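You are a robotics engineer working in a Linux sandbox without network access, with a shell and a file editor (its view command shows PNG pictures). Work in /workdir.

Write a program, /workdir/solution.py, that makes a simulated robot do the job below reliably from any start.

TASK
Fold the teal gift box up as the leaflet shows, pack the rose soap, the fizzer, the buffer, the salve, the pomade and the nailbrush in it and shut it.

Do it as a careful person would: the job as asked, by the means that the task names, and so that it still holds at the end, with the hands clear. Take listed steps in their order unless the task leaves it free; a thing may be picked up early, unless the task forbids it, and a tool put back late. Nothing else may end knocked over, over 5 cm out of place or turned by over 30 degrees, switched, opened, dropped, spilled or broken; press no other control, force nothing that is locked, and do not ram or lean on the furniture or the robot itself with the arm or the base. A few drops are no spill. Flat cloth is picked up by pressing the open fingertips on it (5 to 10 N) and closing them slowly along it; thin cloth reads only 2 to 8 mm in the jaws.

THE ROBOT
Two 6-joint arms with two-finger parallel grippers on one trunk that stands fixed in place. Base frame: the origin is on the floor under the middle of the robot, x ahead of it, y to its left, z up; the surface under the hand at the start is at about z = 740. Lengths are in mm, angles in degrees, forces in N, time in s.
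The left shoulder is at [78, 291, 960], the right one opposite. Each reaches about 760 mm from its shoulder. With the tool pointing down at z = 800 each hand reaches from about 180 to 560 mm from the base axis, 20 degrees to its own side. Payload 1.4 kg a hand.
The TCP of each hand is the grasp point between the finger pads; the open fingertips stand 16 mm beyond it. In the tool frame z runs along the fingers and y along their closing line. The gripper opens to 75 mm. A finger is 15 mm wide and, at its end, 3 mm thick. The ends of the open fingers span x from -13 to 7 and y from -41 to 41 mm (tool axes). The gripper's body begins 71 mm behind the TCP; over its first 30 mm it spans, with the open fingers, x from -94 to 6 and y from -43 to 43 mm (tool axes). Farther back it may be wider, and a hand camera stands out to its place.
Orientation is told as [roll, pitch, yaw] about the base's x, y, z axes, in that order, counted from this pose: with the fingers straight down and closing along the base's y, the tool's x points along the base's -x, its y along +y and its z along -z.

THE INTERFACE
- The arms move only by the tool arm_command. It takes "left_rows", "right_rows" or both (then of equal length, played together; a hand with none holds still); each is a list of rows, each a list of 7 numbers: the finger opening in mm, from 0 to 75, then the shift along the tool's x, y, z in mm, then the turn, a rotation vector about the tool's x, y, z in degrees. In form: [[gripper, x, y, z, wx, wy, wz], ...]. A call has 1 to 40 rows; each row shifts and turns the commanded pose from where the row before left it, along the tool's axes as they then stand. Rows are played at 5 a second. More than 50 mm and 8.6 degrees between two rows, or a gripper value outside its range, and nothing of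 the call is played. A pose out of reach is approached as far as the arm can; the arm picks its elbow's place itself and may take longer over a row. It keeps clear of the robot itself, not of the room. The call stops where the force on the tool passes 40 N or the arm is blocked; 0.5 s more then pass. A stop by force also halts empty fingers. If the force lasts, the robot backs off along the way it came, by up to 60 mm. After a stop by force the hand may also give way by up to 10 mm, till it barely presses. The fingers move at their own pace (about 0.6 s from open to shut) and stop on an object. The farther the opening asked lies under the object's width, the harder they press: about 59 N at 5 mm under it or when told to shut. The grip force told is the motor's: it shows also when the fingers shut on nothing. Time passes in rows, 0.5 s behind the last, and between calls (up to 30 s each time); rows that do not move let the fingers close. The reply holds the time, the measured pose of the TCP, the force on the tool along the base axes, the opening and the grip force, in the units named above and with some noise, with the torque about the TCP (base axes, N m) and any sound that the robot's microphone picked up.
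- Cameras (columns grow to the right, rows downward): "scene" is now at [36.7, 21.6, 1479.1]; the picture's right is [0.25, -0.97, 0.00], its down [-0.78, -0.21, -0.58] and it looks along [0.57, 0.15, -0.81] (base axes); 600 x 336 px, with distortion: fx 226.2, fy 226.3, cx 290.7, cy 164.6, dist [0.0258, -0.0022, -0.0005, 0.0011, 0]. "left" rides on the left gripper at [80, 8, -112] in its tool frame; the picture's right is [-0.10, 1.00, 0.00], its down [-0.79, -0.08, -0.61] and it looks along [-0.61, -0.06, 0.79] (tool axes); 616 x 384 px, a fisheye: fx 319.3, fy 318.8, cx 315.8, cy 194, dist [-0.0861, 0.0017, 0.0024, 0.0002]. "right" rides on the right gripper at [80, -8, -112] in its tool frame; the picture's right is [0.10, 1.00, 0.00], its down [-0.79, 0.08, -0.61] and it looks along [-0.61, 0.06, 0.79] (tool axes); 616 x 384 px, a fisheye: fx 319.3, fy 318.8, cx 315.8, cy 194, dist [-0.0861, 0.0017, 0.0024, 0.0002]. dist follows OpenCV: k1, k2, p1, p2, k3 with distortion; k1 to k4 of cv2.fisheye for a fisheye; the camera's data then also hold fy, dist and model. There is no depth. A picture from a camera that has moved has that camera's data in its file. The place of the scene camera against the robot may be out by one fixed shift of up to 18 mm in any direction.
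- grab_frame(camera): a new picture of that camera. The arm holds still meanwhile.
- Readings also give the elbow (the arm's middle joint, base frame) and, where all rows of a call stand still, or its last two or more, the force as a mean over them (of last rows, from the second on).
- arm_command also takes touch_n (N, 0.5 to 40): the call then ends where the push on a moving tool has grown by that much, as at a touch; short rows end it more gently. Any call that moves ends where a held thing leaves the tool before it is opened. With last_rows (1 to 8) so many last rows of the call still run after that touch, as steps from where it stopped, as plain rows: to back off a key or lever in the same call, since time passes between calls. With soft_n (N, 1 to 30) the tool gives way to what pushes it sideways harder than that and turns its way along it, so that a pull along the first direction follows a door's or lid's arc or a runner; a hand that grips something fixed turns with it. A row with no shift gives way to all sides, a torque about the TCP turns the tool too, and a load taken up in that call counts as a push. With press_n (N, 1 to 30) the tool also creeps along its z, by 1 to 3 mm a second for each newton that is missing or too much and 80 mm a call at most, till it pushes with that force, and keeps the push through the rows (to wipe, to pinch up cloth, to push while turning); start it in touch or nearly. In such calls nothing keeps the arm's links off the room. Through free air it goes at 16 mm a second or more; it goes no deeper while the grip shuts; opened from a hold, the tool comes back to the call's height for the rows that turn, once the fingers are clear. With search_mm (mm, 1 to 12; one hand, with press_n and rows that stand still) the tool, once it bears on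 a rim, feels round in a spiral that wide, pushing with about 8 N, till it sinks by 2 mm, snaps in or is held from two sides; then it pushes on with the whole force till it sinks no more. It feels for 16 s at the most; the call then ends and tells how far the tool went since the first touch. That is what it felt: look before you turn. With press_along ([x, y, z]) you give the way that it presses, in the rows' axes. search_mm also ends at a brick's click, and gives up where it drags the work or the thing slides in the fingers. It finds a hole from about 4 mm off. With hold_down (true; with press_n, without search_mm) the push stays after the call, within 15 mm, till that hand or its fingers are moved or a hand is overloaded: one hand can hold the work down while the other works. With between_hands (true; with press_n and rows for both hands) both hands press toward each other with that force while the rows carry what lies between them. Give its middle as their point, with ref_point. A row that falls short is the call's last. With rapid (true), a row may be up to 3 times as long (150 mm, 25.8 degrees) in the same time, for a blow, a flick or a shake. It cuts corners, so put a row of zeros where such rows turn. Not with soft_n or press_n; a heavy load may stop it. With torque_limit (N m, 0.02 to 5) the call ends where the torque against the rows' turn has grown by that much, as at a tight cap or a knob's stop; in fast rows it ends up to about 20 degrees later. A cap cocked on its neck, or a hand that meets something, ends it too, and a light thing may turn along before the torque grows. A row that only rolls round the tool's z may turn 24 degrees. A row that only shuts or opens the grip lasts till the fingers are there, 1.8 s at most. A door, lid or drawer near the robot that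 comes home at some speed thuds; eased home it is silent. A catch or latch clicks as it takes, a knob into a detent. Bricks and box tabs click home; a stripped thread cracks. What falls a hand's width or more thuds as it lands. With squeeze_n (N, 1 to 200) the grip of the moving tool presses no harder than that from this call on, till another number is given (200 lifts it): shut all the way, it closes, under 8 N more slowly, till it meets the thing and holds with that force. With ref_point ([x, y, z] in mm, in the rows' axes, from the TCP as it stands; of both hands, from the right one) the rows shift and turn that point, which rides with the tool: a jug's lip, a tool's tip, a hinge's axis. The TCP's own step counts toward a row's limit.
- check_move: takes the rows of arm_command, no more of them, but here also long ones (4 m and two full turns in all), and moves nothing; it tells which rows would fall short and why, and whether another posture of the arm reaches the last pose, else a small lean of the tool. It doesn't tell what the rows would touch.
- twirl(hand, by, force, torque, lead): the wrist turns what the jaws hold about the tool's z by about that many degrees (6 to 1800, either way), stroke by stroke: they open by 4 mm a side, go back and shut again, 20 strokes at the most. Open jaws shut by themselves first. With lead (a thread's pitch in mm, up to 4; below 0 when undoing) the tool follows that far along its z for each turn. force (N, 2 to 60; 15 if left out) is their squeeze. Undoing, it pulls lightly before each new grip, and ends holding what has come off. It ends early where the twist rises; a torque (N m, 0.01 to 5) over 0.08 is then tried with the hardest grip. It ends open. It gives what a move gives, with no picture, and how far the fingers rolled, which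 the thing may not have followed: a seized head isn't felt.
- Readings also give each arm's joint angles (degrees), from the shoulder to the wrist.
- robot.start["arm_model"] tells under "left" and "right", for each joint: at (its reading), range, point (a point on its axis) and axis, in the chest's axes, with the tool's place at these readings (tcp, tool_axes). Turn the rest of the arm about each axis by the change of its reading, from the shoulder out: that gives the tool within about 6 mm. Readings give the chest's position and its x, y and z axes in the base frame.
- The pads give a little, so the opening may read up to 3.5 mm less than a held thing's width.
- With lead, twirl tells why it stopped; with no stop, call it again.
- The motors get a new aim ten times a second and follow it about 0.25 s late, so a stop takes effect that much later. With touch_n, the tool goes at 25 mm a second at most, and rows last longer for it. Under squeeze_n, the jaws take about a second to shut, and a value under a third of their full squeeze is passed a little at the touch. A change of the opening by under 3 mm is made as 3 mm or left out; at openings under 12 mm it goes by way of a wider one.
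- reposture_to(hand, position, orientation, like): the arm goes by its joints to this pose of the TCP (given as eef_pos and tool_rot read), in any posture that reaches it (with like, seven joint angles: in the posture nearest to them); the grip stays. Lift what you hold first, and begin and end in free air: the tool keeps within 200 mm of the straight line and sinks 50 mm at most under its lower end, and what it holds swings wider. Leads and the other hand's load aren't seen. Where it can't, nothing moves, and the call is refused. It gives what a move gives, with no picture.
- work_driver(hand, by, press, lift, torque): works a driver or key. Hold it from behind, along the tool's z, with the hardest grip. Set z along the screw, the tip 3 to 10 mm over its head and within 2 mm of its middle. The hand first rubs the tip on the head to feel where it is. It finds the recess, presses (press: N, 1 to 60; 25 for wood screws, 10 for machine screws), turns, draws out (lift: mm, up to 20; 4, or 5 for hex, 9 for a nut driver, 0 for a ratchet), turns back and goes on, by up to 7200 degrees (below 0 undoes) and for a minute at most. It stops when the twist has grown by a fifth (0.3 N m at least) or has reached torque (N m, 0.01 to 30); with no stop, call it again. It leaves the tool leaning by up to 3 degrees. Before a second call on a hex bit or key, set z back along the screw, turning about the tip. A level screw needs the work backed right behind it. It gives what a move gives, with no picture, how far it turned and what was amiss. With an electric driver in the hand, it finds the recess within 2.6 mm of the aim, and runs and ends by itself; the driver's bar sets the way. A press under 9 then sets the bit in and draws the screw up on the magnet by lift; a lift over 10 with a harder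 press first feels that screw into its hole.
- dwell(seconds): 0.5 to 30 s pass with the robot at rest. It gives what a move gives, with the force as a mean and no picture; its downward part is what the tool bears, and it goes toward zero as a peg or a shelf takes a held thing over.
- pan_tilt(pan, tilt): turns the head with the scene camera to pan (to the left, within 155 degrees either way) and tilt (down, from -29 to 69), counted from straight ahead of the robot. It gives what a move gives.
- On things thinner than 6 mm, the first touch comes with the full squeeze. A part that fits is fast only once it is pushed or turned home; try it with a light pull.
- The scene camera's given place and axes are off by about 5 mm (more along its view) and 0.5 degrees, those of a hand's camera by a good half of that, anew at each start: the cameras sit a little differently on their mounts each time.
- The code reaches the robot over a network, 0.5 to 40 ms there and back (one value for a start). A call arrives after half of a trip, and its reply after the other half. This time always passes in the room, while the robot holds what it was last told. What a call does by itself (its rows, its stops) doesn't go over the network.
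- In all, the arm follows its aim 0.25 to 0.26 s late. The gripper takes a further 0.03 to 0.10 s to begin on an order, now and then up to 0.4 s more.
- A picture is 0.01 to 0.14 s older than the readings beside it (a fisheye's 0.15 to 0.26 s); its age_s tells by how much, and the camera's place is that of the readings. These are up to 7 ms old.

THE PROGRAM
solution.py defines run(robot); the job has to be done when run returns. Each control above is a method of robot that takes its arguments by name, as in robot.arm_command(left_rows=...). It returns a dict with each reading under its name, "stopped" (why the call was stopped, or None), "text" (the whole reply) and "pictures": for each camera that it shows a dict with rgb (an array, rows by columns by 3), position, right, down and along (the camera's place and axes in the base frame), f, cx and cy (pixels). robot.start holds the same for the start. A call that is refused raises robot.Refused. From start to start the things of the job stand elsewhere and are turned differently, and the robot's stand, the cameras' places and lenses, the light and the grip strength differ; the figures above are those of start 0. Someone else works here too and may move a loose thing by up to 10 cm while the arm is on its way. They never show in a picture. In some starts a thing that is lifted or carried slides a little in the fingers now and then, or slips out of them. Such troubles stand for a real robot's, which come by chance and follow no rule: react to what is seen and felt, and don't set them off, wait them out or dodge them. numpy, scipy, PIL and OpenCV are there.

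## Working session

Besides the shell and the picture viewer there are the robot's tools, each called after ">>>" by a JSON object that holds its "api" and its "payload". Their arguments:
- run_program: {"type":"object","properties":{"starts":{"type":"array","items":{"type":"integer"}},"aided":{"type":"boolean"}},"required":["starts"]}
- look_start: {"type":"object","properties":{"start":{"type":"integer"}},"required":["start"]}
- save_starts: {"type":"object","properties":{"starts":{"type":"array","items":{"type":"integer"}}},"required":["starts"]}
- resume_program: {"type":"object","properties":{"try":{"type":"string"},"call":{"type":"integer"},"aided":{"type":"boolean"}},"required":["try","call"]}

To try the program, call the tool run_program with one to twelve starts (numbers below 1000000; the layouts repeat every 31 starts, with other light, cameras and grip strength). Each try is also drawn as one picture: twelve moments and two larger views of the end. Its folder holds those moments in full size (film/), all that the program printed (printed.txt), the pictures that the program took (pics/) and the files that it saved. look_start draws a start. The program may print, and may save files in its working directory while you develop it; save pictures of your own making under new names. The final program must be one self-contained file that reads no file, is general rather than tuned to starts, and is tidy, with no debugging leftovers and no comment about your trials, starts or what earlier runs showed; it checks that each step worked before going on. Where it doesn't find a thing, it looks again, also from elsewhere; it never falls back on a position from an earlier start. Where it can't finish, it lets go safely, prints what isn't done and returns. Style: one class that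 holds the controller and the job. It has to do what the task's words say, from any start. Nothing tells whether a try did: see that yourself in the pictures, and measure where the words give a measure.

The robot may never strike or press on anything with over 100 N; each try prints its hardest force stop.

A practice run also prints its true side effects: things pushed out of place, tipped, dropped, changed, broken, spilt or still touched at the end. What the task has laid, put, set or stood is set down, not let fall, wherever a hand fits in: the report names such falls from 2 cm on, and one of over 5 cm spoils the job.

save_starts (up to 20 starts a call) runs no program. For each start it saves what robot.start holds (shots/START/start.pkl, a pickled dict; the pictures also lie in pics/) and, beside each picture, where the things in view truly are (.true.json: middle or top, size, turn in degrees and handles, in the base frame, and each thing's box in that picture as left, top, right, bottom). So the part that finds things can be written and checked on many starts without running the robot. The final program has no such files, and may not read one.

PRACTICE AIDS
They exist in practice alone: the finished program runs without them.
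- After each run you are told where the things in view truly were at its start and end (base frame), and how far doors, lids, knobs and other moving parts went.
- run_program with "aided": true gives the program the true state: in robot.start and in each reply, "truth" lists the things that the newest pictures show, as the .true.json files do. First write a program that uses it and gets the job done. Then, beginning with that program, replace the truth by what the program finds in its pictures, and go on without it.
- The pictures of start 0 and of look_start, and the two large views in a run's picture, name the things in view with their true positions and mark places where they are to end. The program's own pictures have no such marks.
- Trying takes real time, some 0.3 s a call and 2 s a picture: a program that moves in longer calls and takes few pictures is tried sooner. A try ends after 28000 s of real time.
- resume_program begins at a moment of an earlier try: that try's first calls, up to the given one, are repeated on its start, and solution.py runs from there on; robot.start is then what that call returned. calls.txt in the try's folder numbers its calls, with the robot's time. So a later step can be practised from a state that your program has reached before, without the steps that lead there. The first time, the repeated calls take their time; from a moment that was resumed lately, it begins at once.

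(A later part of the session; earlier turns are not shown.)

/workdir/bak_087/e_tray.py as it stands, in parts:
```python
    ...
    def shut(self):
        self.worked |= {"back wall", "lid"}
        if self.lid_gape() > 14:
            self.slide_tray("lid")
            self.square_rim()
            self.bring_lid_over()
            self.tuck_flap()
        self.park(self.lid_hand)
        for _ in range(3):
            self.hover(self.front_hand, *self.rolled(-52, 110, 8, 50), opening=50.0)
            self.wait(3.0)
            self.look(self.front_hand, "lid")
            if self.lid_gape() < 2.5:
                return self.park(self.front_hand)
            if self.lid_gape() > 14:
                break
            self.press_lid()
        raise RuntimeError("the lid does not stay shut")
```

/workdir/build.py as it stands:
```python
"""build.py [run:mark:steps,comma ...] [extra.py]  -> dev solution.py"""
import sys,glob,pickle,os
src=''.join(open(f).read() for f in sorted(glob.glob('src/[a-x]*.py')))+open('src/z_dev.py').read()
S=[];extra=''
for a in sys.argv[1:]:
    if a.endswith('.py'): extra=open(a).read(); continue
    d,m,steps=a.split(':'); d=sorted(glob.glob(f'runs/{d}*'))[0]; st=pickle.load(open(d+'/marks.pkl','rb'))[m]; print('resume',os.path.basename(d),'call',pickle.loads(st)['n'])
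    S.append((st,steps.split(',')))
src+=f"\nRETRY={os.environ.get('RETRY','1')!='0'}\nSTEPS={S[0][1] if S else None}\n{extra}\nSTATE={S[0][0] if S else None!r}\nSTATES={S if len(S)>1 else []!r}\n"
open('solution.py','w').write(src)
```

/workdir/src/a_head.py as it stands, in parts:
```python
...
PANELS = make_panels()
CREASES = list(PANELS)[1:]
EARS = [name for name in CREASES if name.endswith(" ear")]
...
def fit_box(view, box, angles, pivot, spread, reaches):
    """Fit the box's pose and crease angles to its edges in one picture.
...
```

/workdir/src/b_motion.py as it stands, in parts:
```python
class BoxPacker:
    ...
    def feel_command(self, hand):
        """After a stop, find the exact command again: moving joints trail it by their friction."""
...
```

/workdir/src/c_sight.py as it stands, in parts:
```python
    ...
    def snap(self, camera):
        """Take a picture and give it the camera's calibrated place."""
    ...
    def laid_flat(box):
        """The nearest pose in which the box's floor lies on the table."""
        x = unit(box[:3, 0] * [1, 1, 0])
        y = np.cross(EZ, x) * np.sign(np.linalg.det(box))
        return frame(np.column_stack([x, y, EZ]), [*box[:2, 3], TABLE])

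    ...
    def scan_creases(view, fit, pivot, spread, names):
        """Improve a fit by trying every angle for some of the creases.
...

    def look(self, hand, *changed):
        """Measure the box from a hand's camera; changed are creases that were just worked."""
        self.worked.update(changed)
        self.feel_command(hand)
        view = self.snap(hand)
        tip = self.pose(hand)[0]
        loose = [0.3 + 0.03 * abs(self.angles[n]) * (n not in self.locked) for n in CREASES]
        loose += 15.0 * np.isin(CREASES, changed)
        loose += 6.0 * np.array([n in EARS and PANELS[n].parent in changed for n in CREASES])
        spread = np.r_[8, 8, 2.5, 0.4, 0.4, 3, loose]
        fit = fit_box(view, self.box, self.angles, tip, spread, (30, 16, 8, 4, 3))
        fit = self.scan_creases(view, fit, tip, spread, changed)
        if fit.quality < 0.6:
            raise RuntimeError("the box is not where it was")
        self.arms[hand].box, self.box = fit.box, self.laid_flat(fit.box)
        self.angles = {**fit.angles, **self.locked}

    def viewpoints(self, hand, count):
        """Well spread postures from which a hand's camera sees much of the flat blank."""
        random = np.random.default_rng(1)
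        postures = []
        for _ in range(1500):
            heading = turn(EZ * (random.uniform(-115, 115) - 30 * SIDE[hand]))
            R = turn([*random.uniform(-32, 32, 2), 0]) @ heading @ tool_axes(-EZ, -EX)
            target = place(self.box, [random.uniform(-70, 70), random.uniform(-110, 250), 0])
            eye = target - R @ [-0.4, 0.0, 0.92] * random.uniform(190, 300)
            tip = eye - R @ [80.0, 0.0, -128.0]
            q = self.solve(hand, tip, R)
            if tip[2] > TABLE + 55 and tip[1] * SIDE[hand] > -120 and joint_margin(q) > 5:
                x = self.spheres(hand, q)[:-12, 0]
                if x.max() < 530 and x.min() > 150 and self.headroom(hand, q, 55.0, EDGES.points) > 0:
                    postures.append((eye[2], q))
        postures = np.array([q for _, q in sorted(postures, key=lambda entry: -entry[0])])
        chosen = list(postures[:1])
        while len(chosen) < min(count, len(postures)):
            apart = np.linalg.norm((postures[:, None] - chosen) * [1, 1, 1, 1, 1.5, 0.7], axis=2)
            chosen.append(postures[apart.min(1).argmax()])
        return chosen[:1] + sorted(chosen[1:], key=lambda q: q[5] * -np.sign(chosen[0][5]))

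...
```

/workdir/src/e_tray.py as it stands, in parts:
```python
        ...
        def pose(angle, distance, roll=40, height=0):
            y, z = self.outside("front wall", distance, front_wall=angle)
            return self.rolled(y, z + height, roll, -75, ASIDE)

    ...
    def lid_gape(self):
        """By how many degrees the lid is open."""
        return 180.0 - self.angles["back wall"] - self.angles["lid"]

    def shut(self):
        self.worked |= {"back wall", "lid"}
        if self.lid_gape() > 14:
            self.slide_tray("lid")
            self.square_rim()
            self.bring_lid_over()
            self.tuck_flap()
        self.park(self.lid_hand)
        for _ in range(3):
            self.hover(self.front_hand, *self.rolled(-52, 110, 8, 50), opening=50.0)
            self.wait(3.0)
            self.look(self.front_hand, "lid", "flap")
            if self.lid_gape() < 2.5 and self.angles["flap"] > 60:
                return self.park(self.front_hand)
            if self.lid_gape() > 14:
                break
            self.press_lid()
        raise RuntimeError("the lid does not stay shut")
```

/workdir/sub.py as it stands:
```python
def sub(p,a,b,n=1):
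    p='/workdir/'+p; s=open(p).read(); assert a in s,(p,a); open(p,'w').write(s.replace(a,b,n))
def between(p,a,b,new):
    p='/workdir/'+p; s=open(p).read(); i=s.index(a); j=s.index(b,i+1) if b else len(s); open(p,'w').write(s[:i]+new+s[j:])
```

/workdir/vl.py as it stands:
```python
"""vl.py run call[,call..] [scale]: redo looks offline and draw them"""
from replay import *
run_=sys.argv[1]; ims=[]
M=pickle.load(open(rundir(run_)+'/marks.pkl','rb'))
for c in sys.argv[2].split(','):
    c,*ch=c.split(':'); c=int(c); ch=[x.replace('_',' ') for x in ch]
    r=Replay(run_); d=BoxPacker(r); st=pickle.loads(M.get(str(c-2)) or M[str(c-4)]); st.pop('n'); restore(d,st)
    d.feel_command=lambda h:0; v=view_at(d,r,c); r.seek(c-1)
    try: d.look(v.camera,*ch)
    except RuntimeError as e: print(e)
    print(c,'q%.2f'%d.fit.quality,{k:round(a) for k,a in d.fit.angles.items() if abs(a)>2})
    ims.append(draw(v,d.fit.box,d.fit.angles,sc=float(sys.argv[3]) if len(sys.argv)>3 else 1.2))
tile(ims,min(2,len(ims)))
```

View /workdir/v/a.png

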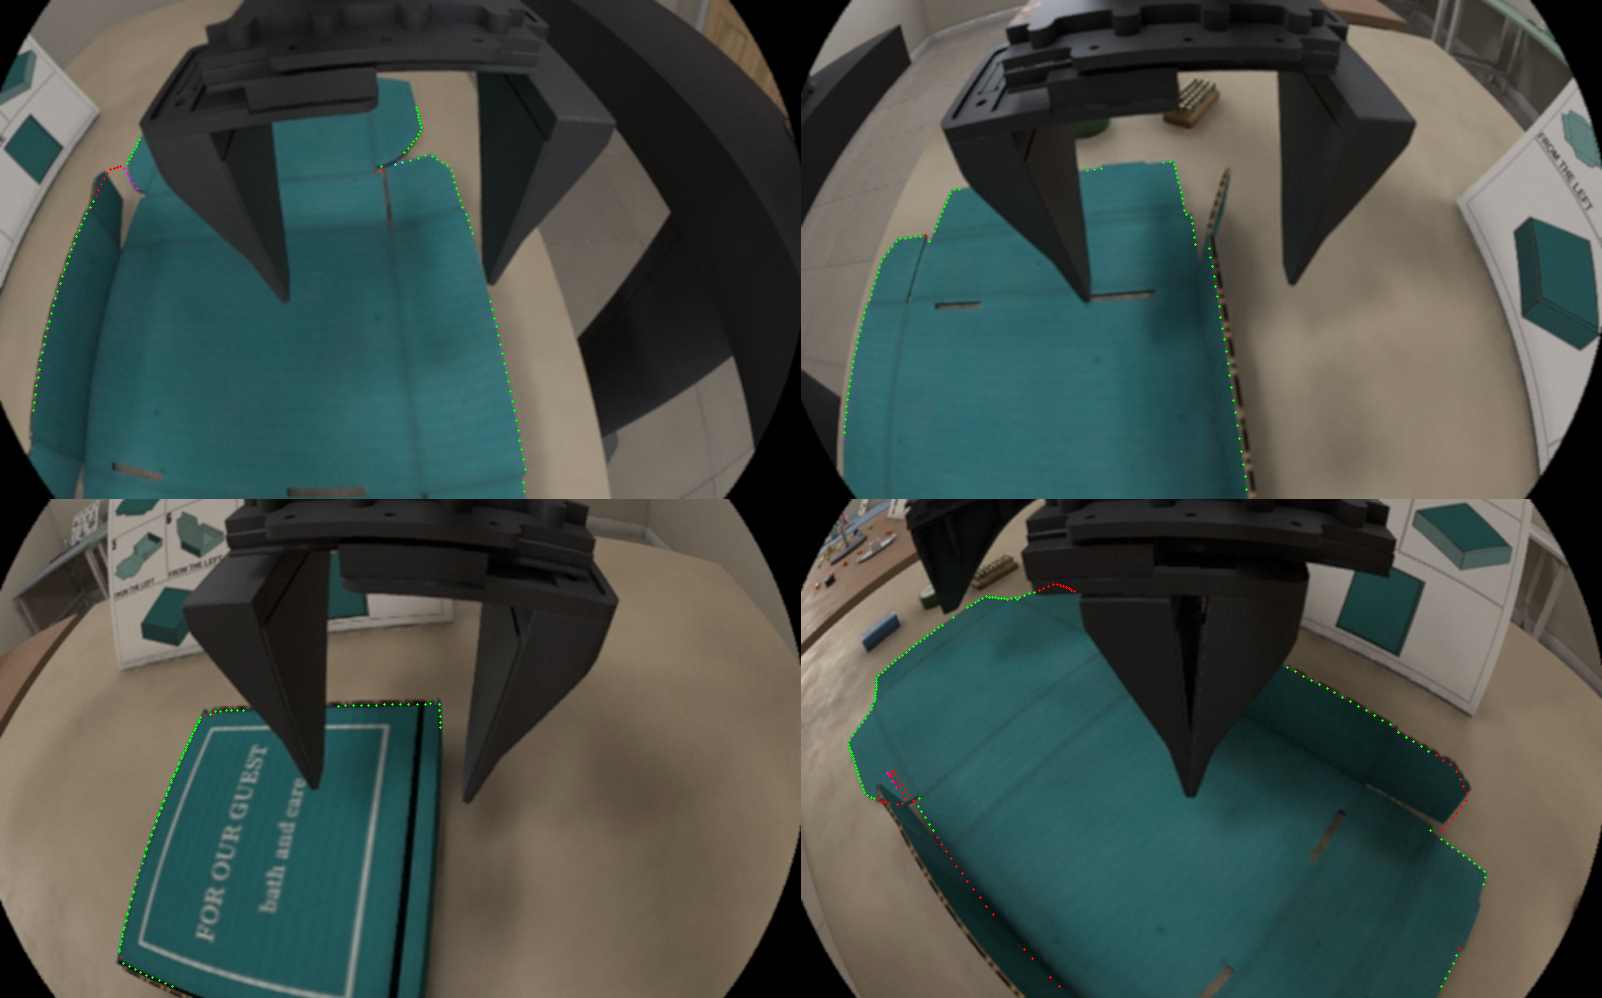

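```bash
cd /workdir && cat > ed.py <<'E'
from sub import *
between('src/c_sight.py','    def look(self','    def viewpoints','''    def refit(self, view, tip, changed):
        """Fit the box to a close view, in which some creases may be far from their last angles."""
        loose = [0.3 + 0.03 * abs(self.angles[n]) * (n not in self.locked) for n in CREASES]
        loose += 15.0 * np.isin(CREASES, list(changed))
        loose += 6.0 * np.array([n in EARS and PANELS[n].parent in changed for n in CREASES])
        spread = np.r_[8, 8, 2.5, 0.4, 0.4, 3, loose]
        fit = fit_box(view, self.box, self.angles, tip, spread, (30, 16, 8, 4, 3))
        return self.scan_creases(view, fit, tip, spread, changed)

    def look(self, hand, *changed):
        """Measure the box from a hand's camera; changed are creases that were just worked."""
        self.worked.update(changed)
        self.feel_command(hand)
        view, tip = self.snap(hand), self.pose(hand)[0]
        fit = self.refit(view, tip, changed)
        if fit.quality < 0.8 and self.worked != set(changed):
            wider = self.refit(view, tip, self.worked)
            fit = wider if wider.quality > 0.85 else fit
        if fit.quality < 0.6:
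            raise RuntimeError("the box is not where it was")
        self.arms[hand].box, self.box = fit.box, self.laid_flat(fit.box)
        self.angles = {**fit.angles, **self.locked}

''')
sub('src/e_tray.py','''self.look(self.front_hand, "lid", "flap")
            if self.lid_gape() < 2.5 and self.angles["flap"] > 60:''','''self.look(self.front_hand, "lid")
            if self.lid_gape() < 2.5:''')
E
PYTHONPATH=. python3 ed.py; ps aux | grep mock | head; for s in 2 28 9; do echo "-- $s"; tail -32 v/m$s.txt | cut -c1-200; done; python3 vl.py 088_start29 1446:lid,620,555
```

```text
agent     4293  0.0  0.0   4320  2644 ?        S    23:16   0:00 grep mock
-- 2
== clear_table 34 z-4 p-22 g0/28 f0# nai l [330 322] > [470 370] p-22  r19/20 z-4
 z-4 p14 g0/42 f0# pom l [540 148] > [400 370] p14  r20/20 z-4
 z-4 p14 g0/24 f0# buf l [571 340] > [330 410] p14  r20/16 z-4
 z-4 p38 g0/36 f0# sal r [ 697 -213] > [ 330 -360] p38  r14/12 z-4
 p8 g0/24 f0# buf l [330 410] > [430  28] p8  r17/14 . 504 go_above l at 40 111 73 e -0 -0 -0 F 0 0 -0 g0/0 f0 
 p2 g0/42 f0# pom l [400 370] > [375  33] p2  r20/16 . 521 go_above l at -0 34 73 e -0 -0 -0 F 0 0 -0 g0/0 f0 
 p8 g0/28 f0# nai l [470 370] > [320  27] p8  r17/10 . 538 go_above l at -55 30 73 e -0 0 -0 F 0 0 -0 g0/0 f0 
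 p8 g0/36 f0# fiz r [ 527 -429] > [429 -35] p8  r19/4 . 557 go_above r at 54 -38 73 e -0 0 -0 F 0 0 -0 g0/0 f0 
 p8 g0/34 f0# ros r [ 428 -426] > [375 -29] p8  r20/14 . 574 go_above r at -0 -32 73 e -0 0 -0 F 0 0 -0 g0/0 f0 
 p8 g0/36 f0# sal r [ 330 -360] > [321 -35] p8  r15/4 . 591 go_above r at -54 -38 73 e -0 0 -0 F -0 0 0 g0/0 f0 
c266 {right table: 21} [pry:1253, pinch:1231]
c290 {right box: (-4, 19, rim)} [roll_in:1399, fold_front:1465]
c300 {hands: 10} [lock_tabs:1434, fold_front:1466]
c302 {hands: 14, right box: (-5, 25, front wall)} [lock_tabs:1438, fold_front:1466]
c303 {hands: 14} [lock_tabs:1439, fold_front:1466]
c304 {hands: 15, right box: (2, 25, front wall)} [lock_tabs:1441, fold_front:1466]
c306 {hands: 16} [lock_tabs:1439, fold_front:1466]
c307 {hands: 16, right box: (2, 25, front wall)} [lock_tabs:1441, fold_front:1466]
c308 {hands: 13} [lock_tabs:1445, fold_front:1466]
c382 {left table: 19} [pry:1253, pinch:1231]
c383 {left table: 20} [pinch:1238, fold:1290 far wing]
c452 {right box: (-2, 20, rim)} [raise_back_wall:1547, attempt:1988 back_wall]
c453 {left box: (0, 16, flap)} [raise_back_wall:1549, attempt:1988 back_wall]
c454 {right box: (-2, 28, inner wall)} [raise_back_wall:1551, attempt:1988 back_wall]
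c610 {right box: (-1, 17, flap)} [tuck_flap:1642, shut:1675]
c614 {right box: (-6, 17, flap)} [press_lid:1660, tuck_flap:1655]
c615 {right box: (-5, 44, flap)} [lift:894, press_lid:1662]
calls 619 time 1218 warnings 17
-- 28
 p2 g0/42 f0# pom l [530 280] > [402  33] p2  r20/16 . 552 go_above l at -0 -34 73 e -0 0 -0 F -0 -0 0 g0/0 f0 
 p8 g0/28 f0# nai l [456 390] > [347  27] p8  r20/10 . 569 go_above l at -55 -30 73 e -0 0 -0 F -0 -0 0 g0/0 f0 
 p20 g0/36 f0# fiz r [ 469 -455] > [456 -35] p20  r20/11 . 588 go_above r at 59 115 73 e -0 -0 -0 F -0 0 0 g0/0 f0 
 p8 g0/34 f0# ros r [ 400 -380] > [402 -29] p8  r20/14 . 605 go_above r at -0 32 73 e -0 -0 -0 F -0 0 0 g0/0 f0 
 p8 g0/36 f0# sal r [ 510 -390] > [348 -35] p8  r20/4 . 622 go_above r at -54 38 73 e -0 -0 -0 F -0 0 0 g0/0 f0 
c124 {left table: 20} [pry:1253, pinch:1231]
c125 {left table: 21, left q: ([ 25.,  48.,  74.,  55.,  91., 115.])} [pinch:1238, fold:1290 far wall]
c149 {left table: 20} [bend_over:1266, pinch:1231]
c152 {left table: 17} [pinch:1238, fold:1290 far wall]
c159 {left box: (-4, 38, far wall)} [slide_blank:1152, fold_side_wall:1302 near wall]
c161 {left box: (-1, 38, far wall)} [lift:894, slide_blank:1157]
c224 {left box: (-1, 33, near wall)} [slide_blank:1152, fold_ears:1339]
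c310 {left box: (-4, 18, rim)} [roll_in:1399, fold_front:1465]
c319 {hands: 19} [lock_tabs:1429, fold_front:1466]
c322 {hands: 10, left box: (-5, 24, rim)} [lock_tabs:1438, fold_front:1466]
c323 {hands: 10} [lock_tabs:1439, fold_front:1466]
c324 {hands: 11, left box: (2, 24, rim)} [lock_tabs:1441, fold_front:1466]
c326 {hands: 12} [lock_tabs:1439, fold_front:1466]
c327 {hands: 12, left box: (2, 24, rim)} [lock_tabs:1441, fold_front:1466]
c328 {hands: 9} [lock_tabs:1445, fold_front:1466]
c361 {right table: 19} [pry:1253, pinch:1231]
c363 {right table: 18} [pinch:1238, fold:1290 near wing]
c411 {right table: 19} [pry:1253, pinch:1231]
c412 {right table: 20} [pinch:1238, fold:1290 far wing]
c453 {right table: 22} [pry:1253, pinch:1231]
c481 {left box: (-2, 21, rim)} [raise_back_wall:1547, attempt:1988 back_wall]
c482 {right box: (0, 17, flap)} [raise_back_wall:1549, attempt:1988 back_wall]
c483 {left box: (-2, 29, inner wall)} [raise_back_wall:1551, attempt:1988 back_wall]
c639 {left box: (-1, 16, flap)} [tuck_flap:1642, shut:1675]
c643 {left box: (-6, 16, flap)} [press_lid:1660, tuck_flap:1655]
c644 {left box: (-5, 45, flap)} [lift:894, press_lid:1662]
calls 648 time 1262 warnings 26
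-- 9
1446 q0.97 {'front wall': 89, 'rim': 89, 'inner wall': 90, 'back wall': 86, 'lid': 95, 'flap': 88, 'near wall': 90, 'near front ear': 90, 'near back ear': 93, 'near wing': 93, 'far wall': 90, 'far front ear': 90, 'far back ear': 91, 'far wing': 94}
620 q0.85 {'near wall': 83, 'near front ear': -3, 'near back ear': -7, 'far wall': 81, 'far back ear': -7}
555 q0.93 {'near wall': 81, 'near front ear': -4, 'near back ear': -6, 'far wall': 89, 'far back ear': -7}
```

```bash
cd /workdir && sleep 25; tail -42 v/m9.txt | cut -c1-160 | grep -v "go_above\|lock_tabs"; python3 build.py && N=30 python3 mock.py 2 2>&1 | tail -2
```

```text
== clear_table 32 z-4 p8 g0/28 f0# nai l [405 222] > [530 360] p8  r20/20 z-4
 z-4 p8 g0/24 f0# buf l [524 260] > [440 380] p8  r20/20 z-4
 z-4 p20 g0/36 f0# fiz r [ 592 -390] > [ 440 -440] p20  r20/20 z-4
# RAKE pom z-4# RAKE pom z-4 z-4 p38 g0/42 f0# pom l [662 170] > [510 420] p38  r20/20 z-4
c88 {left table: 22} [rake:1865, set_aside:1892]
c116 {left xmax: 624} [slide_blank:1137, fold_side_wall:1302 far wall]
c173 {right box: (-4, 39, far wall)} [slide_blank:1152, fold_side_wall:1302 near wall]
c175 {right box: (-1, 39, far wall)} [lift:894, slide_blank:1157]
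c238 {right box: (-1, 32, near wall)} [slide_blank:1152, fold_ears:1339]
c300 {right table: 21} [pry:1253, pinch:1231]
c324 {right box: (-4, 19, rim)} [roll_in:1399, fold_front:1465]
c425 {left table: 19} [pry:1253, pinch:1231]
c426 {left table: 20} [pinch:1238, fold:1290 far wing]
c495 {right box: (-2, 20, rim)} [raise_back_wall:1547, attempt:1988 back_wall]
c496 {left box: (0, 16, flap)} [raise_back_wall:1549, attempt:1988 back_wall]
c497 {right box: (-2, 28, inner wall)} [raise_back_wall:1551, attempt:1988 back_wall]
c653 {right box: (-1, 17, flap)} [tuck_flap:1642, shut:1675]
c657 {right box: (-6, 17, flap)} [press_lid:1660, tuck_flap:1655]
c658 {right box: (-5, 44, flap)} [lift:894, press_lid:1662]
calls 662 time 1300 warnings 22
c615 {right box: (-5, 44, flap)} [lift:894, press_lid:1669]
calls 619 time 1218 warnings 17
```

>>> {"api": "run_program", "payload": {"starts": [36,40,37,90,52,46,32,34,42,45,50,53], "aided": true}}

```text
start 36: the program ran to its end; ended at 2528 s after 1336 calls; force stops 0; side effects: none; picture: runs/089_start36/film.png
truly, at the start (base frame, mm): teal gift box middle [433.0, -56.0, 741.0], turned -179.0 degrees; rose soap middle [587.0, -453.0, 750.0], turned -76.0 degrees; teal gift box inside top [433.0, -57.0, 743.0], turned -179.0 degrees; fizzer middle [392.0, -531.0, 750.0], turned 71.0 degrees; buffer middle [429.0, 189.0, 750.0], turned -11.0 degrees; salve middle [323.0, -353.0, 749.0], turned -65.0 degrees; pomade middle [256.0, 18.0, 749.0], turned 12.0 degrees; nailbrush middle [502.0, 289.0, 750.0], turned -123.0 degrees; teal gift box right lid wing middle [327.0, -268.0, 741.0], turned to 0.0 degrees (shut 90.0, open 0.0); teal gift box right back ear middle [315.0, -164.0, 741.0], turned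 to 0.0 degrees (shut 90.0, open 0.0); teal gift box right front ear middle [310.0, 49.0, 741.0], turned to -0.0 degrees (shut 90.0, open 0.0); teal gift box lid middle [437.0, -263.0, 741.0], turned to 0.0 degrees (shut 90.0, open 0.0); teal gift box back wall middle [436.0, -162.0, 741.0], turned to -0.0 degrees (shut 90.0, open 0.0); teal gift box right side middle [312.0, -58.0, 741.0], turned to 0.0 degrees (shut 90.0, open 0.0); teal gift box lid flap middle [439.0, -359.0, 741.0], turned to 0.0 degrees (shut 90.0, open 0.0); teal gift box front wall middle [431.0, 51.0, 741.0], turned to -0.0 degrees (shut 90.0, open 0.0)
truly, at the end (base frame, mm): teal gift box middle [386.0, 73.0, 741.0], turned 179.0 degrees; teal gift box inside top [386.0, 71.0, 743.0], turned 179.0 degrees; teal gift box right front ear middle [319.0, 152.0, 766.0], turned to 89.6 degrees (shut 90.0, open 0.0); teal gift box wall top middle [386.0, 152.0, 791.0], turned to 88.5 degrees (shut 90.0, open 0.0); teal gift box front wall middle [387.0, 155.0, 766.0], turned to 89.4 degrees (shut 90.0, open 0.0); teal gift box inner wall middle [386.0, 148.0, 767.0], turned to 90.6 degrees (shut 90.0, open 0.0)
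truly, parts that move: teal gift box right lid wing turns from 90 (shut) to 0 (open) degrees: 0 at the start, 0 to 159.9 on the way, 90.6 at the end; teal gift box right back ear turns from 90 (shut) to 0 (open) degrees: 0 at the start, -0.1 to 172 on the way, 89.6 at the end; teal gift box right front ear turns from 90 (shut) to 0 (open) degrees: -0 at the start, -0.1 to 145.7 on the way, 89.6 at the end; teal gift box lid turns from 90 (shut) to 0 (open) degrees: 0 at the start, -0.5 to 94.9 on the way, 94.9 at the end; teal gift box back wall turns from 90 (shut) to 0 (open) degrees: -0 at the start, -1.1 to 90.6 on the way, 87.6 at the end; teal gift box right side turns from 90 (shut) to 0 (open) degrees: 0 at the start, 0 to 130.2 on the way, 89.3 at the end; teal gift box lid flap turns from 90 (shut) to 0 (open) degrees: 0 at the start, 0 to 110.6 on the way, 84.8 at the end; teal gift box front wall turns from 90 (shut) to 0 (open) degrees: -0 at the start, -1.7 to 92.9 on the way, 89.4 at the end
DONE 108 check_hold: the pomade is not held; 126 inspect: the pomade is not where ; 153 check_hold: the pomade is not held; 171 inspect: the pomade is not where ; 190 inspect: the pomade is not where ; 209 inspect: the pomade is not where ; 228 inspect: the pomade is not where ; 257 check_hold: the pomade is not held

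start 40: the program ran to its end; ended at 2191 s after 1162 calls; force stops 0; side effects: none; picture: runs/089_start40/film.png
truly, at the start (base frame, mm): teal gift box middle [508.0, -153.0, 741.0], turned -10.0 degrees; rose soap middle [376.0, -388.0, 750.0], turned -158.0 degrees; teal gift box inside top [509.0, -151.0, 743.0], turned -10.0 degrees; fizzer middle [592.0, -390.0, 750.0], turned -36.0 degrees; buffer middle [524.0, 260.0, 750.0], turned -82.0 degrees; salve middle [492.0, -395.0, 749.0], turned 113.0 degrees; pomade middle [770.0, 147.0, 749.0], turned 130.0 degrees; nailbrush middle [405.0, 222.0, 750.0], turned 69.0 degrees; teal gift box left lid wing middle [436.0, 74.0, 741.0], turned to 0.0 degrees (shut 90.0, open 0.0); teal gift box left back ear middle [408.0, -28.0, 741.0], turned to 0.0 degrees (shut 90.0, open 0.0); teal gift box lid middle [544.0, 52.0, 741.0], turned to 0.0 degrees (shut 90.0, open 0.0); teal gift box left side middle [389.0, -132.0, 741.0], turned to 0.0 degrees (shut 90.0, open 0.0); teal gift box lid flap middle [561.0, 147.0, 741.0], turned to 0.0 degrees (shut 90.0, open 0.0); teal gift box back wall middle [527.0, -48.0, 741.0], turned to -0.0 degrees (shut 90.0, open 0.0); teal gift box left front ear middle [371.0, -237.0, 741.0], turned to -0.0 degrees (shut 90.0, open 0.0); teal gift box inner wall middle [480.0, -312.0, 741.0], turned to 0.0 degrees (shut 90.0, open 0.0)
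truly, at the end (base frame, mm): teal gift box middle [394.0, -84.0, 741.0], turned 0.0 degrees; teal gift box inside top [394.0, -82.0, 743.0], turned 0.0 degrees; buffer middle [447.0, -58.0, 753.0], turned -90.0 degrees; pomade middle [392.0, -49.0, 752.0], turned 11.0 degrees; nailbrush middle [339.0, -56.0, 753.0], turned -90.0 degrees; teal gift box left front ear middle [327.0, -162.0, 766.0], turned to 89.6 degrees (shut 90.0, open 0.0); teal gift box wall top middle [394.0, -162.0, 791.0], turned to 88.3 degrees (shut 90.0, open 0.0); teal gift box front wall middle [394.0, -165.0, 766.0], turned to 89.4 degrees (shut 90.0, open 0.0); teal gift box inner wall middle [394.0, -158.0, 767.0], turned to 90.8 degrees (shut 90.0, open 0.0)
truly, parts that move: teal gift box left lid wing turns from 90 (shut) to 0 (open) degrees: 0 at the start, 0 to 155.4 on the way, 90.3 at the end; teal gift box left back ear turns from 90 (shut) to 0 (open) degrees: 0 at the start, -8.4 to 172 on the way, 89.5 at the end; teal gift box lid turns from 90 (shut) to 0 (open) degrees: 0 at the start, -0.6 to 94.6 on the way, 94.6 at the end; teal gift box left side turns from 90 (shut) to 0 (open) degrees: 0 at the start, 0 to 138.6 on the way, 89.3 at the end; teal gift box lid flap turns from 90 (shut) to 0 (open) degrees: 0 at the start, 0 to 101.8 on the way, 85.1 at the end; teal gift box back wall turns from 90 (shut) to 0 (open) degrees: -0 at the start, -0.4 to 90.6 on the way, 87.6 at the end; teal gift box left front ear turns from 90 (shut) to 0 (open) degrees: -0 at the start, -8.4 to 144.2 on the way, 89.6 at the end; teal gift box inner wall turns from 90 (shut) to 0 (open) degrees: 0 at the start, 0 to 126.2 on the way, 90.8 at the end
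DONE

start 37: the program ran to its end; ended at 2416 s after 1267 calls; force stops 0; side effects: none; picture: runs/089_start37/film.png
truly, at the start (base frame, mm): teal gift box middle [511.0, -13.0, 741.0], turned 39.0 degrees; rose soap middle [574.0, -257.0, 750.0], turned -83.0 degrees; teal gift box inside top [510.0, -11.0, 743.0], turned 39.0 degrees; fizzer middle [617.0, -390.0, 750.0], turned 33.0 degrees; buffer middle [708.0, 405.0, 750.0], turned -138.0 degrees; salve middle [491.0, -360.0, 749.0], turned 77.0 degrees; pomade middle [430.0, 360.0, 749.0], turned -123.0 degrees; nailbrush middle [607.0, 370.0, 750.0], turned -174.0 degrees; teal gift box left side middle [417.0, -88.0, 741.0], turned to 0.0 degrees (shut 90.0, open 0.0); teal gift box left front ear middle [484.0, -172.0, 741.0], turned to -0.0 degrees (shut 90.0, open 0.0); teal gift box left back ear middle [351.0, -5.0, 741.0], turned to 0.0 degrees (shut 90.0, open 0.0); teal gift box lid flap middle [322.0, 225.0, 741.0], turned to 0.0 degrees (shut 90.0, open 0.0); teal gift box left lid wing middle [293.0, 83.0, 741.0], turned to 0.0 degrees (shut 90.0, open 0.0); teal gift box lid middle [382.0, 149.0, 741.0], turned to -0.0 degrees (shut 90.0, open 0.0); teal gift box back wall middle [445.0, 70.0, 741.0], turned to -0.0 degrees (shut 90.0, open 0.0); teal gift box front wall middle [578.0, -96.0, 741.0], turned to -0.0 degrees (shut 90.0, open 0.0)
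truly, at the end (base frame, mm): teal gift box middle [395.0, -72.0, 741.0], turned 0.0 degrees; teal gift box inside top [395.0, -70.0, 743.0], turned 0.0 degrees; buffer middle [451.0, -47.0, 753.0], turned 90.0 degrees; pomade middle [395.0, -42.0, 752.0], turned 148.0 degrees; nailbrush middle [338.0, -46.0, 753.0], turned 90.0 degrees; teal gift box left front ear middle [328.0, -150.0, 766.0], turned to 89.6 degrees (shut 90.0, open 0.0); teal gift box wall top middle [395.0, -150.0, 791.0], turned to 88.3 degrees (shut 90.0, open 0.0); teal gift box front wall middle [395.0, -153.0, 766.0], turned to 89.4 degrees (shut 90.0, open 0.0); teal gift box inner wall middle [395.0, -146.0, 767.0], turned to 90.8 degrees (shut 90.0, open 0.0)
truly, parts that move: teal gift box left side turns from 90 (shut) to 0 (open) degrees: 0 at the start, 0 to 138.9 on the way, 89.3 at the end; teal gift box left front ear turns from 90 (shut) to 0 (open) degrees: -0 at the start, -8.7 to 143.3 on the way, 89.6 at the end; teal gift box left back ear turns from 90 (shut) to 0 (open) degrees: 0 at the start, -8.7 to 172 on the way, 89.5 at the end; teal gift box lid flap turns from 90 (shut) to 0 (open) degrees: 0 at the start, 0 to 101.5 on the way, 85.1 at the end; teal gift box left lid wing turns from 90 (shut) to 0 (open) degrees: 0 at the start, 0 to 163 on the way, 92.4 at the end; teal gift box lid turns from 90 (shut) to 0 (open) degrees: -0 at the start, -0.8 to 94.6 on the way, 94.6 at the end; teal gift box back wall turns from 90 (shut) to 0 (open) degrees: -0 at the start, -0.7 to 90.6 on the way, 87.6 at the end; teal gift box front wall turns from 90 (shut) to 0 (open) degrees: -0 at the start, -0.8 to 92.4 on the way, 89.4 at the end
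DONE

start 90: the program ran to its end; ended at 551 s after 338 calls; force stops 0; side effects: none; picture: runs/089_start90/film.png
truly, at the start (base frame, mm): teal gift box middle [505.0, -15.0, 741.0], turned -159.0 degrees; rose soap middle [609.0, -392.0, 750.0], turned -147.0 degrees; teal gift box inside top [505.0, -16.0, 743.0], turned -159.0 degrees; fizzer middle [469.0, -455.0, 750.0], turned -122.0 degrees; buffer middle [633.0, 307.0, 750.0], turned 84.0 degrees; salve middle [478.0, -344.0, 749.0], turned -129.0 degrees; pomade middle [449.0, 242.0, 749.0], turned -97.0 degrees; nailbrush middle [456.0, 390.0, 750.0], turned -78.0 degrees; teal gift box right front ear middle [353.0, 41.0, 741.0], turned to -0.0 degrees (shut 90.0, open 0.0); teal gift box inner wall middle [446.0, 136.0, 741.0], turned to 0.0 degrees (shut 90.0, open 0.0); teal gift box wall top middle [456.0, 110.0, 741.0], turned to -0.0 degrees (shut 90.0, open 0.0); teal gift box front wall middle [466.0, 84.0, 741.0], turned to -0.0 degrees (shut 90.0, open 0.0); teal gift box right side middle [392.0, -59.0, 741.0], turned to 0.0 degrees (shut 90.0, open 0.0); teal gift box left front ear middle [578.0, 129.0, 741.0], turned to -0.0 degrees (shut 90.0, open 0.0); teal gift box right back ear middle [431.0, -157.0, 741.0], turned to 0.0 degrees (shut 90.0, open 0.0); teal gift box left side middle [618.0, 29.0, 741.0], turned to 0.0 degrees (shut 90.0, open 0.0)
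truly, at the end (base frame, mm): teal gift box middle [378.0, 34.0, 742.0], turned -177.0 degrees; rose soap middle [408.0, -386.0, 750.0], turned -150.0 degrees; teal gift box inside top [378.0, 33.0, 743.0], turned -177.0 degrees; fizzer middle [469.0, -455.0, 750.0], turned -122.0 degrees; buffer middle [441.0, 276.0, 750.0], turned 90.0 degrees; salve middle [492.0, -383.0, 749.0], turned -159.0 degrees; pomade middle [532.0, 276.0, 749.0], turned -98.0 degrees; nailbrush middle [456.0, 390.0, 750.0], turned -78.0 degrees; teal gift box lid flap middle [394.0, -269.0, 742.0], turned to 0.0 degrees (shut 90.0, open 0.0); teal gift box right lid wing middle [278.0, -182.0, 742.0], turned to 0.0 degrees (shut 90.0, open 0.0); teal gift box inner wall middle [369.0, 196.0, 742.0], turned to -0.0 degrees (shut 90.0, open 0.0); teal gift box lid middle [389.0, -173.0, 741.0], turned to -0.0 degrees (shut 90.0, open 0.0); teal gift box wall top middle [370.0, 168.0, 742.0], turned to -0.0 degrees (shut 90.0, open 0.0)
truly, parts that move: teal gift box right front ear turns from 90 (shut) to 0 (open) degrees: -0 at the start, -0 to -0 on the way, 0 at the end; teal gift box inner wall turns from 90 (shut) to 0 (open) degrees: 0 at the start, 0 to 0 on the way, -0 at the end; teal gift box wall top turns from 90 (shut) to 0 (open) degrees: -0 at the start, -0 to -0 on the way, -0 at the end; teal gift box front wall turns from 90 (shut) to 0 (open) degrees: -0 at the start, -0 to -0 on the way, 0 at the end; teal gift box right side turns from 90 (shut) to 0 (open) degrees: 0 at the start, 0 to 0 on the way, 0 at the end; teal gift box left front ear turns from 90 (shut) to 0 (open) degrees: -0 at the start, -0 to -0 on the way, 0 at the end; teal gift box right back ear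 turns from 90 (shut) to 0 (open) degrees: 0 at the start, 0 to 0 on the way, 0 at the end; teal gift box left side turns from 90 (shut) to 0 (open) degrees: 0 at the start, 0 to 0 on the way, 0 at the end
FAILED in far_wall 338 AssertionError('gave up') 245 plan_pinch: the far wall is out of r; 256 plan_pinch: the far wall is out of r; 267 plan_pinch: the far wall is out of r; 278 plan_pinch: the far wall is out of r; 289 plan_pinch: the far wall is out of r; 300 plan_pinch: the far wall is out of r; 311 plan_pinch: the far wall is out of r; 322 plan_pinch: the far wall is out of r

start 52: the program ran to its end; ended at 2050 s after 1067 calls; force stops 0; side effects: none; picture: runs/089_start52/film.png
truly, at the start (base frame, mm): teal gift box middle [424.0, -57.0, 741.0], turned 14.0 degrees; rose soap middle [290.0, -409.0, 750.0], turned -100.0 degrees; teal gift box inside top [423.0, -55.0, 743.0], turned 14.0 degrees; fizzer middle [593.0, -316.0, 750.0], turned -7.0 degrees; buffer middle [432.0, 324.0, 750.0], turned 82.0 degrees; salve middle [365.0, -339.0, 749.0], turned 76.0 degrees; pomade middle [294.0, 325.0, 749.0], turned 81.0 degrees; nailbrush middle [393.0, 405.0, 750.0], turned -23.0 degrees; teal gift box left side middle [306.0, -85.0, 741.0], turned to 0.0 degrees (shut 90.0, open 0.0); teal gift box left front ear middle [332.0, -190.0, 741.0], turned to -0.0 degrees (shut 90.0, open 0.0); teal gift box lid flap middle [352.0, 238.0, 741.0], turned to 0.0 degrees (shut 90.0, open 0.0); teal gift box left back ear middle [281.0, 17.0, 741.0], turned to 0.0 degrees (shut 90.0, open 0.0); teal gift box front wall middle [449.0, -160.0, 741.0], turned to -0.0 degrees (shut 90.0, open 0.0); teal gift box back wall middle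 [399.0, 46.0, 741.0], turned to -0.0 degrees (shut 90.0, open 0.0); teal gift box wall top middle [455.0, -187.0, 741.0], turned to -0.0 degrees (shut 90.0, open 0.0); teal gift box left lid wing middle [266.0, 121.0, 741.0], turned to 0.0 degrees (shut 90.0, open 0.0)
truly, at the end (base frame, mm): teal gift box middle [387.0, -79.0, 741.0], turned 0.0 degrees; teal gift box inside top [387.0, -78.0, 743.0], turned 0.0 degrees; buffer middle [443.0, -57.0, 753.0], turned -91.0 degrees; pomade middle [385.0, -50.0, 752.0], turned 112.0 degrees; nailbrush middle [329.0, -53.0, 753.0], turned -91.0 degrees; teal gift box left front ear middle [319.0, -158.0, 766.0], turned to 89.6 degrees (shut 90.0, open 0.0); teal gift box wall top middle [387.0, -158.0, 791.0], turned to 88.2 degrees (shut 90.0, open 0.0); teal gift box front wall middle [387.0, -161.0, 766.0], turned to 89.4 degrees (shut 90.0, open 0.0); teal gift box inner wall middle [387.0, -154.0, 767.0], turned to 91.0 degrees (shut 90.0, open 0.0); teal gift box lid flap middle [387.0, -150.0, 767.0], turned to 86.0 degrees (shut 90.0, open 0.0)
truly, parts that move: teal gift box left side turns from 90 (shut) to 0 (open) degrees: 0 at the start, 0 to 138.7 on the way, 89.2 at the end; teal gift box left front ear turns from 90 (shut) to 0 (open) degrees: -0 at the start, -8.5 to 147.3 on the way, 89.6 at the end; teal gift box lid flap turns from 90 (shut) to 0 (open) degrees: 0 at the start, 0 to 104.3 on the way, 86 at the end; teal gift box left back ear turns from 90 (shut) to 0 (open) degrees: 0 at the start, -8.4 to 172 on the way, 89.5 at the end; teal gift box front wall turns from 90 (shut) to 0 (open) degrees: -0 at the start, -0.4 to 91.4 on the way, 89.4 at the end; teal gift box back wall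 turns from 90 (shut) to 0 (open) degrees: -0 at the start, -0.4 to 90.6 on the way, 87.5 at the end; teal gift box wall top turns from 90 (shut) to 0 (open) degrees: -0 at the start, -0.5 to 89.6 on the way, 88.2 at the end; teal gift box left lid wing turns from 90 (shut) to 0 (open) degrees: 0 at the start, 0 to 165.2 on the way, 89.5 at the end
DONE

start 46: the program ran to its end; ended at 2537 s after 1373 calls; force stops 0; side effects: none; picture: runs/089_start46/film.png
truly, at the start (base frame, mm): teal gift box middle [507.0, -108.0, 741.0], turned 21.0 degrees; rose soap middle [477.0, -370.0, 750.0], turned 162.0 degrees; teal gift box inside top [506.0, -107.0, 743.0], turned 21.0 degrees; fizzer middle [460.0, -513.0, 750.0], turned -59.0 degrees; buffer middle [668.0, 202.0, 750.0], turned -6.0 degrees; salve middle [373.0, -285.0, 749.0], turned 79.0 degrees; pomade middle [461.0, 280.0, 749.0], turned -40.0 degrees; nailbrush middle [603.0, 295.0, 750.0], turned -92.0 degrees; teal gift box left side middle [394.0, -151.0, 741.0], turned to 0.0 degrees (shut 90.0, open 0.0); teal gift box left back ear middle [357.0, -52.0, 741.0], turned to 0.0 degrees (shut 90.0, open 0.0); teal gift box left front ear middle [432.0, -252.0, 741.0], turned to -0.0 degrees (shut 90.0, open 0.0); teal gift box lid flap middle [400.0, 176.0, 741.0], turned to 0.0 degrees (shut 90.0, open 0.0); teal gift box left lid wing middle [329.0, 50.0, 741.0], turned to 0.0 degrees (shut 90.0, open 0.0); teal gift box back wall middle [470.0, -9.0, 741.0], turned to -0.0 degrees (shut 90.0, open 0.0); teal gift box front wall middle [544.0, -208.0, 741.0], turned to -0.0 degrees (shut 90.0, open 0.0); teal gift box wall top middle [554.0, -234.0, 741.0], turned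 to -0.0 degrees (shut 90.0, open 0.0)
truly, at the end (base frame, mm): teal gift box middle [387.0, -93.0, 741.0], turned -1.0 degrees; teal gift box inside top [387.0, -91.0, 743.0], turned -1.0 degrees; buffer middle [440.0, -71.0, 753.0], turned -91.0 degrees; pomade middle [383.0, -59.0, 752.0], turned -132.0 degrees; nailbrush middle [329.0, -65.0, 753.0], turned -90.0 degrees; teal gift box wall top middle [386.0, -171.0, 791.0], turned to 86.7 degrees (shut 90.0, open 0.0); teal gift box left front ear middle [319.0, -170.0, 766.0], turned to 89.6 degrees (shut 90.0, open 0.0); teal gift box front wall middle [386.0, -174.0, 766.0], turned to 89.4 degrees (shut 90.0, open 0.0); teal gift box inner wall middle [386.0, -167.0, 767.0], turned to 92.4 degrees (shut 90.0, open 0.0)
truly, parts that move: teal gift box left side turns from 90 (shut) to 0 (open) degrees: 0 at the start, 0 to 134.4 on the way, 89.7 at the end; teal gift box left back ear turns from 90 (shut) to 0 (open) degrees: 0 at the start, -0.4 to 172 on the way, 89.5 at the end; teal gift box left front ear turns from 90 (shut) to 0 (open) degrees: -0 at the start, -0.5 to 146.2 on the way, 89.6 at the end; teal gift box lid flap turns from 90 (shut) to 0 (open) degrees: 0 at the start, 0 to 106.3 on the way, 84.8 at the end; teal gift box left lid wing turns from 90 (shut) to 0 (open) degrees: 0 at the start, 0 to 160.3 on the way, 90.7 at the end; teal gift box back wall turns from 90 (shut) to 0 (open) degrees: -0 at the start, -0.7 to 90.6 on the way, 87.6 at the end; teal gift box front wall turns from 90 (shut) to 0 (open) degrees: -0 at the start, -3 to 92.3 on the way, 89.4 at the end; teal gift box wall top turns from 90 (shut) to 0 (open) degrees: -0 at the start, -0.4 to 88.3 on the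 way, 86.7 at the end
DONE 718 lock_tabs: the tabs do not click ho; 1360 shut: the lid does not stay sh

start 32: the program ran to its end; ended at 1975 s after 1033 calls; force stops 0; side effects: none; picture: runs/089_start32/film.png
truly, at the start (base frame, mm): teal gift box middle [440.0, -109.0, 741.0], turned 22.0 degrees; rose soap middle [479.0, -383.0, 750.0], turned -119.0 degrees; teal gift box inside top [439.0, -108.0, 743.0], turned 22.0 degrees; fizzer middle [624.0, -328.0, 750.0], turned -133.0 degrees; buffer middle [427.0, 433.0, 750.0], turned 53.0 degrees; salve middle [380.0, -403.0, 749.0], turned -34.0 degrees; pomade middle [630.0, 305.0, 749.0], turned -141.0 degrees; nailbrush middle [409.0, 315.0, 750.0], turned -110.0 degrees; teal gift box left front ear middle [367.0, -254.0, 741.0], turned to -0.0 degrees (shut 90.0, open 0.0); teal gift box left side middle [327.0, -154.0, 741.0], turned to 0.0 degrees (shut 90.0, open 0.0); teal gift box front wall middle [479.0, -208.0, 741.0], turned to -0.0 degrees (shut 90.0, open 0.0); teal gift box wall top middle [489.0, -234.0, 741.0], turned to -0.0 degrees (shut 90.0, open 0.0); teal gift box lid middle [364.0, 83.0, 741.0], turned to -0.0 degrees (shut 90.0, open 0.0); teal gift box lid flap middle [328.0, 173.0, 741.0], turned to 0.0 degrees (shut 90.0, open 0.0); teal gift box inner wall middle [499.0, -260.0, 741.0], turned to -0.0 degrees (shut 90.0, open 0.0); teal gift box left lid wing middle [259.0, 46.0, 741.0], turned to 0.0 degrees (shut 90.0, open 0.0)
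truly, at the end (base frame, mm): teal gift box middle [388.0, -82.0, 741.0], turned 0.0 degrees; teal gift box inside top [388.0, -80.0, 743.0], turned 0.0 degrees; buffer middle [442.0, -58.0, 753.0], turned -91.0 degrees; pomade middle [386.0, -46.0, 752.0], turned 41.0 degrees; nailbrush middle [330.0, -54.0, 753.0], turned 90.0 degrees; teal gift box left front ear middle [321.0, -160.0, 766.0], turned to 89.6 degrees (shut 90.0, open 0.0); teal gift box wall top middle [388.0, -160.0, 791.0], turned to 86.9 degrees (shut 90.0, open 0.0); teal gift box front wall middle [388.0, -163.0, 766.0], turned to 89.4 degrees (shut 90.0, open 0.0); teal gift box inner wall middle [388.0, -156.0, 767.0], turned to 92.2 degrees (shut 90.0, open 0.0); teal gift box lid flap middle [388.0, -152.0, 766.0], turned to 85.8 degrees (shut 90.0, open 0.0)
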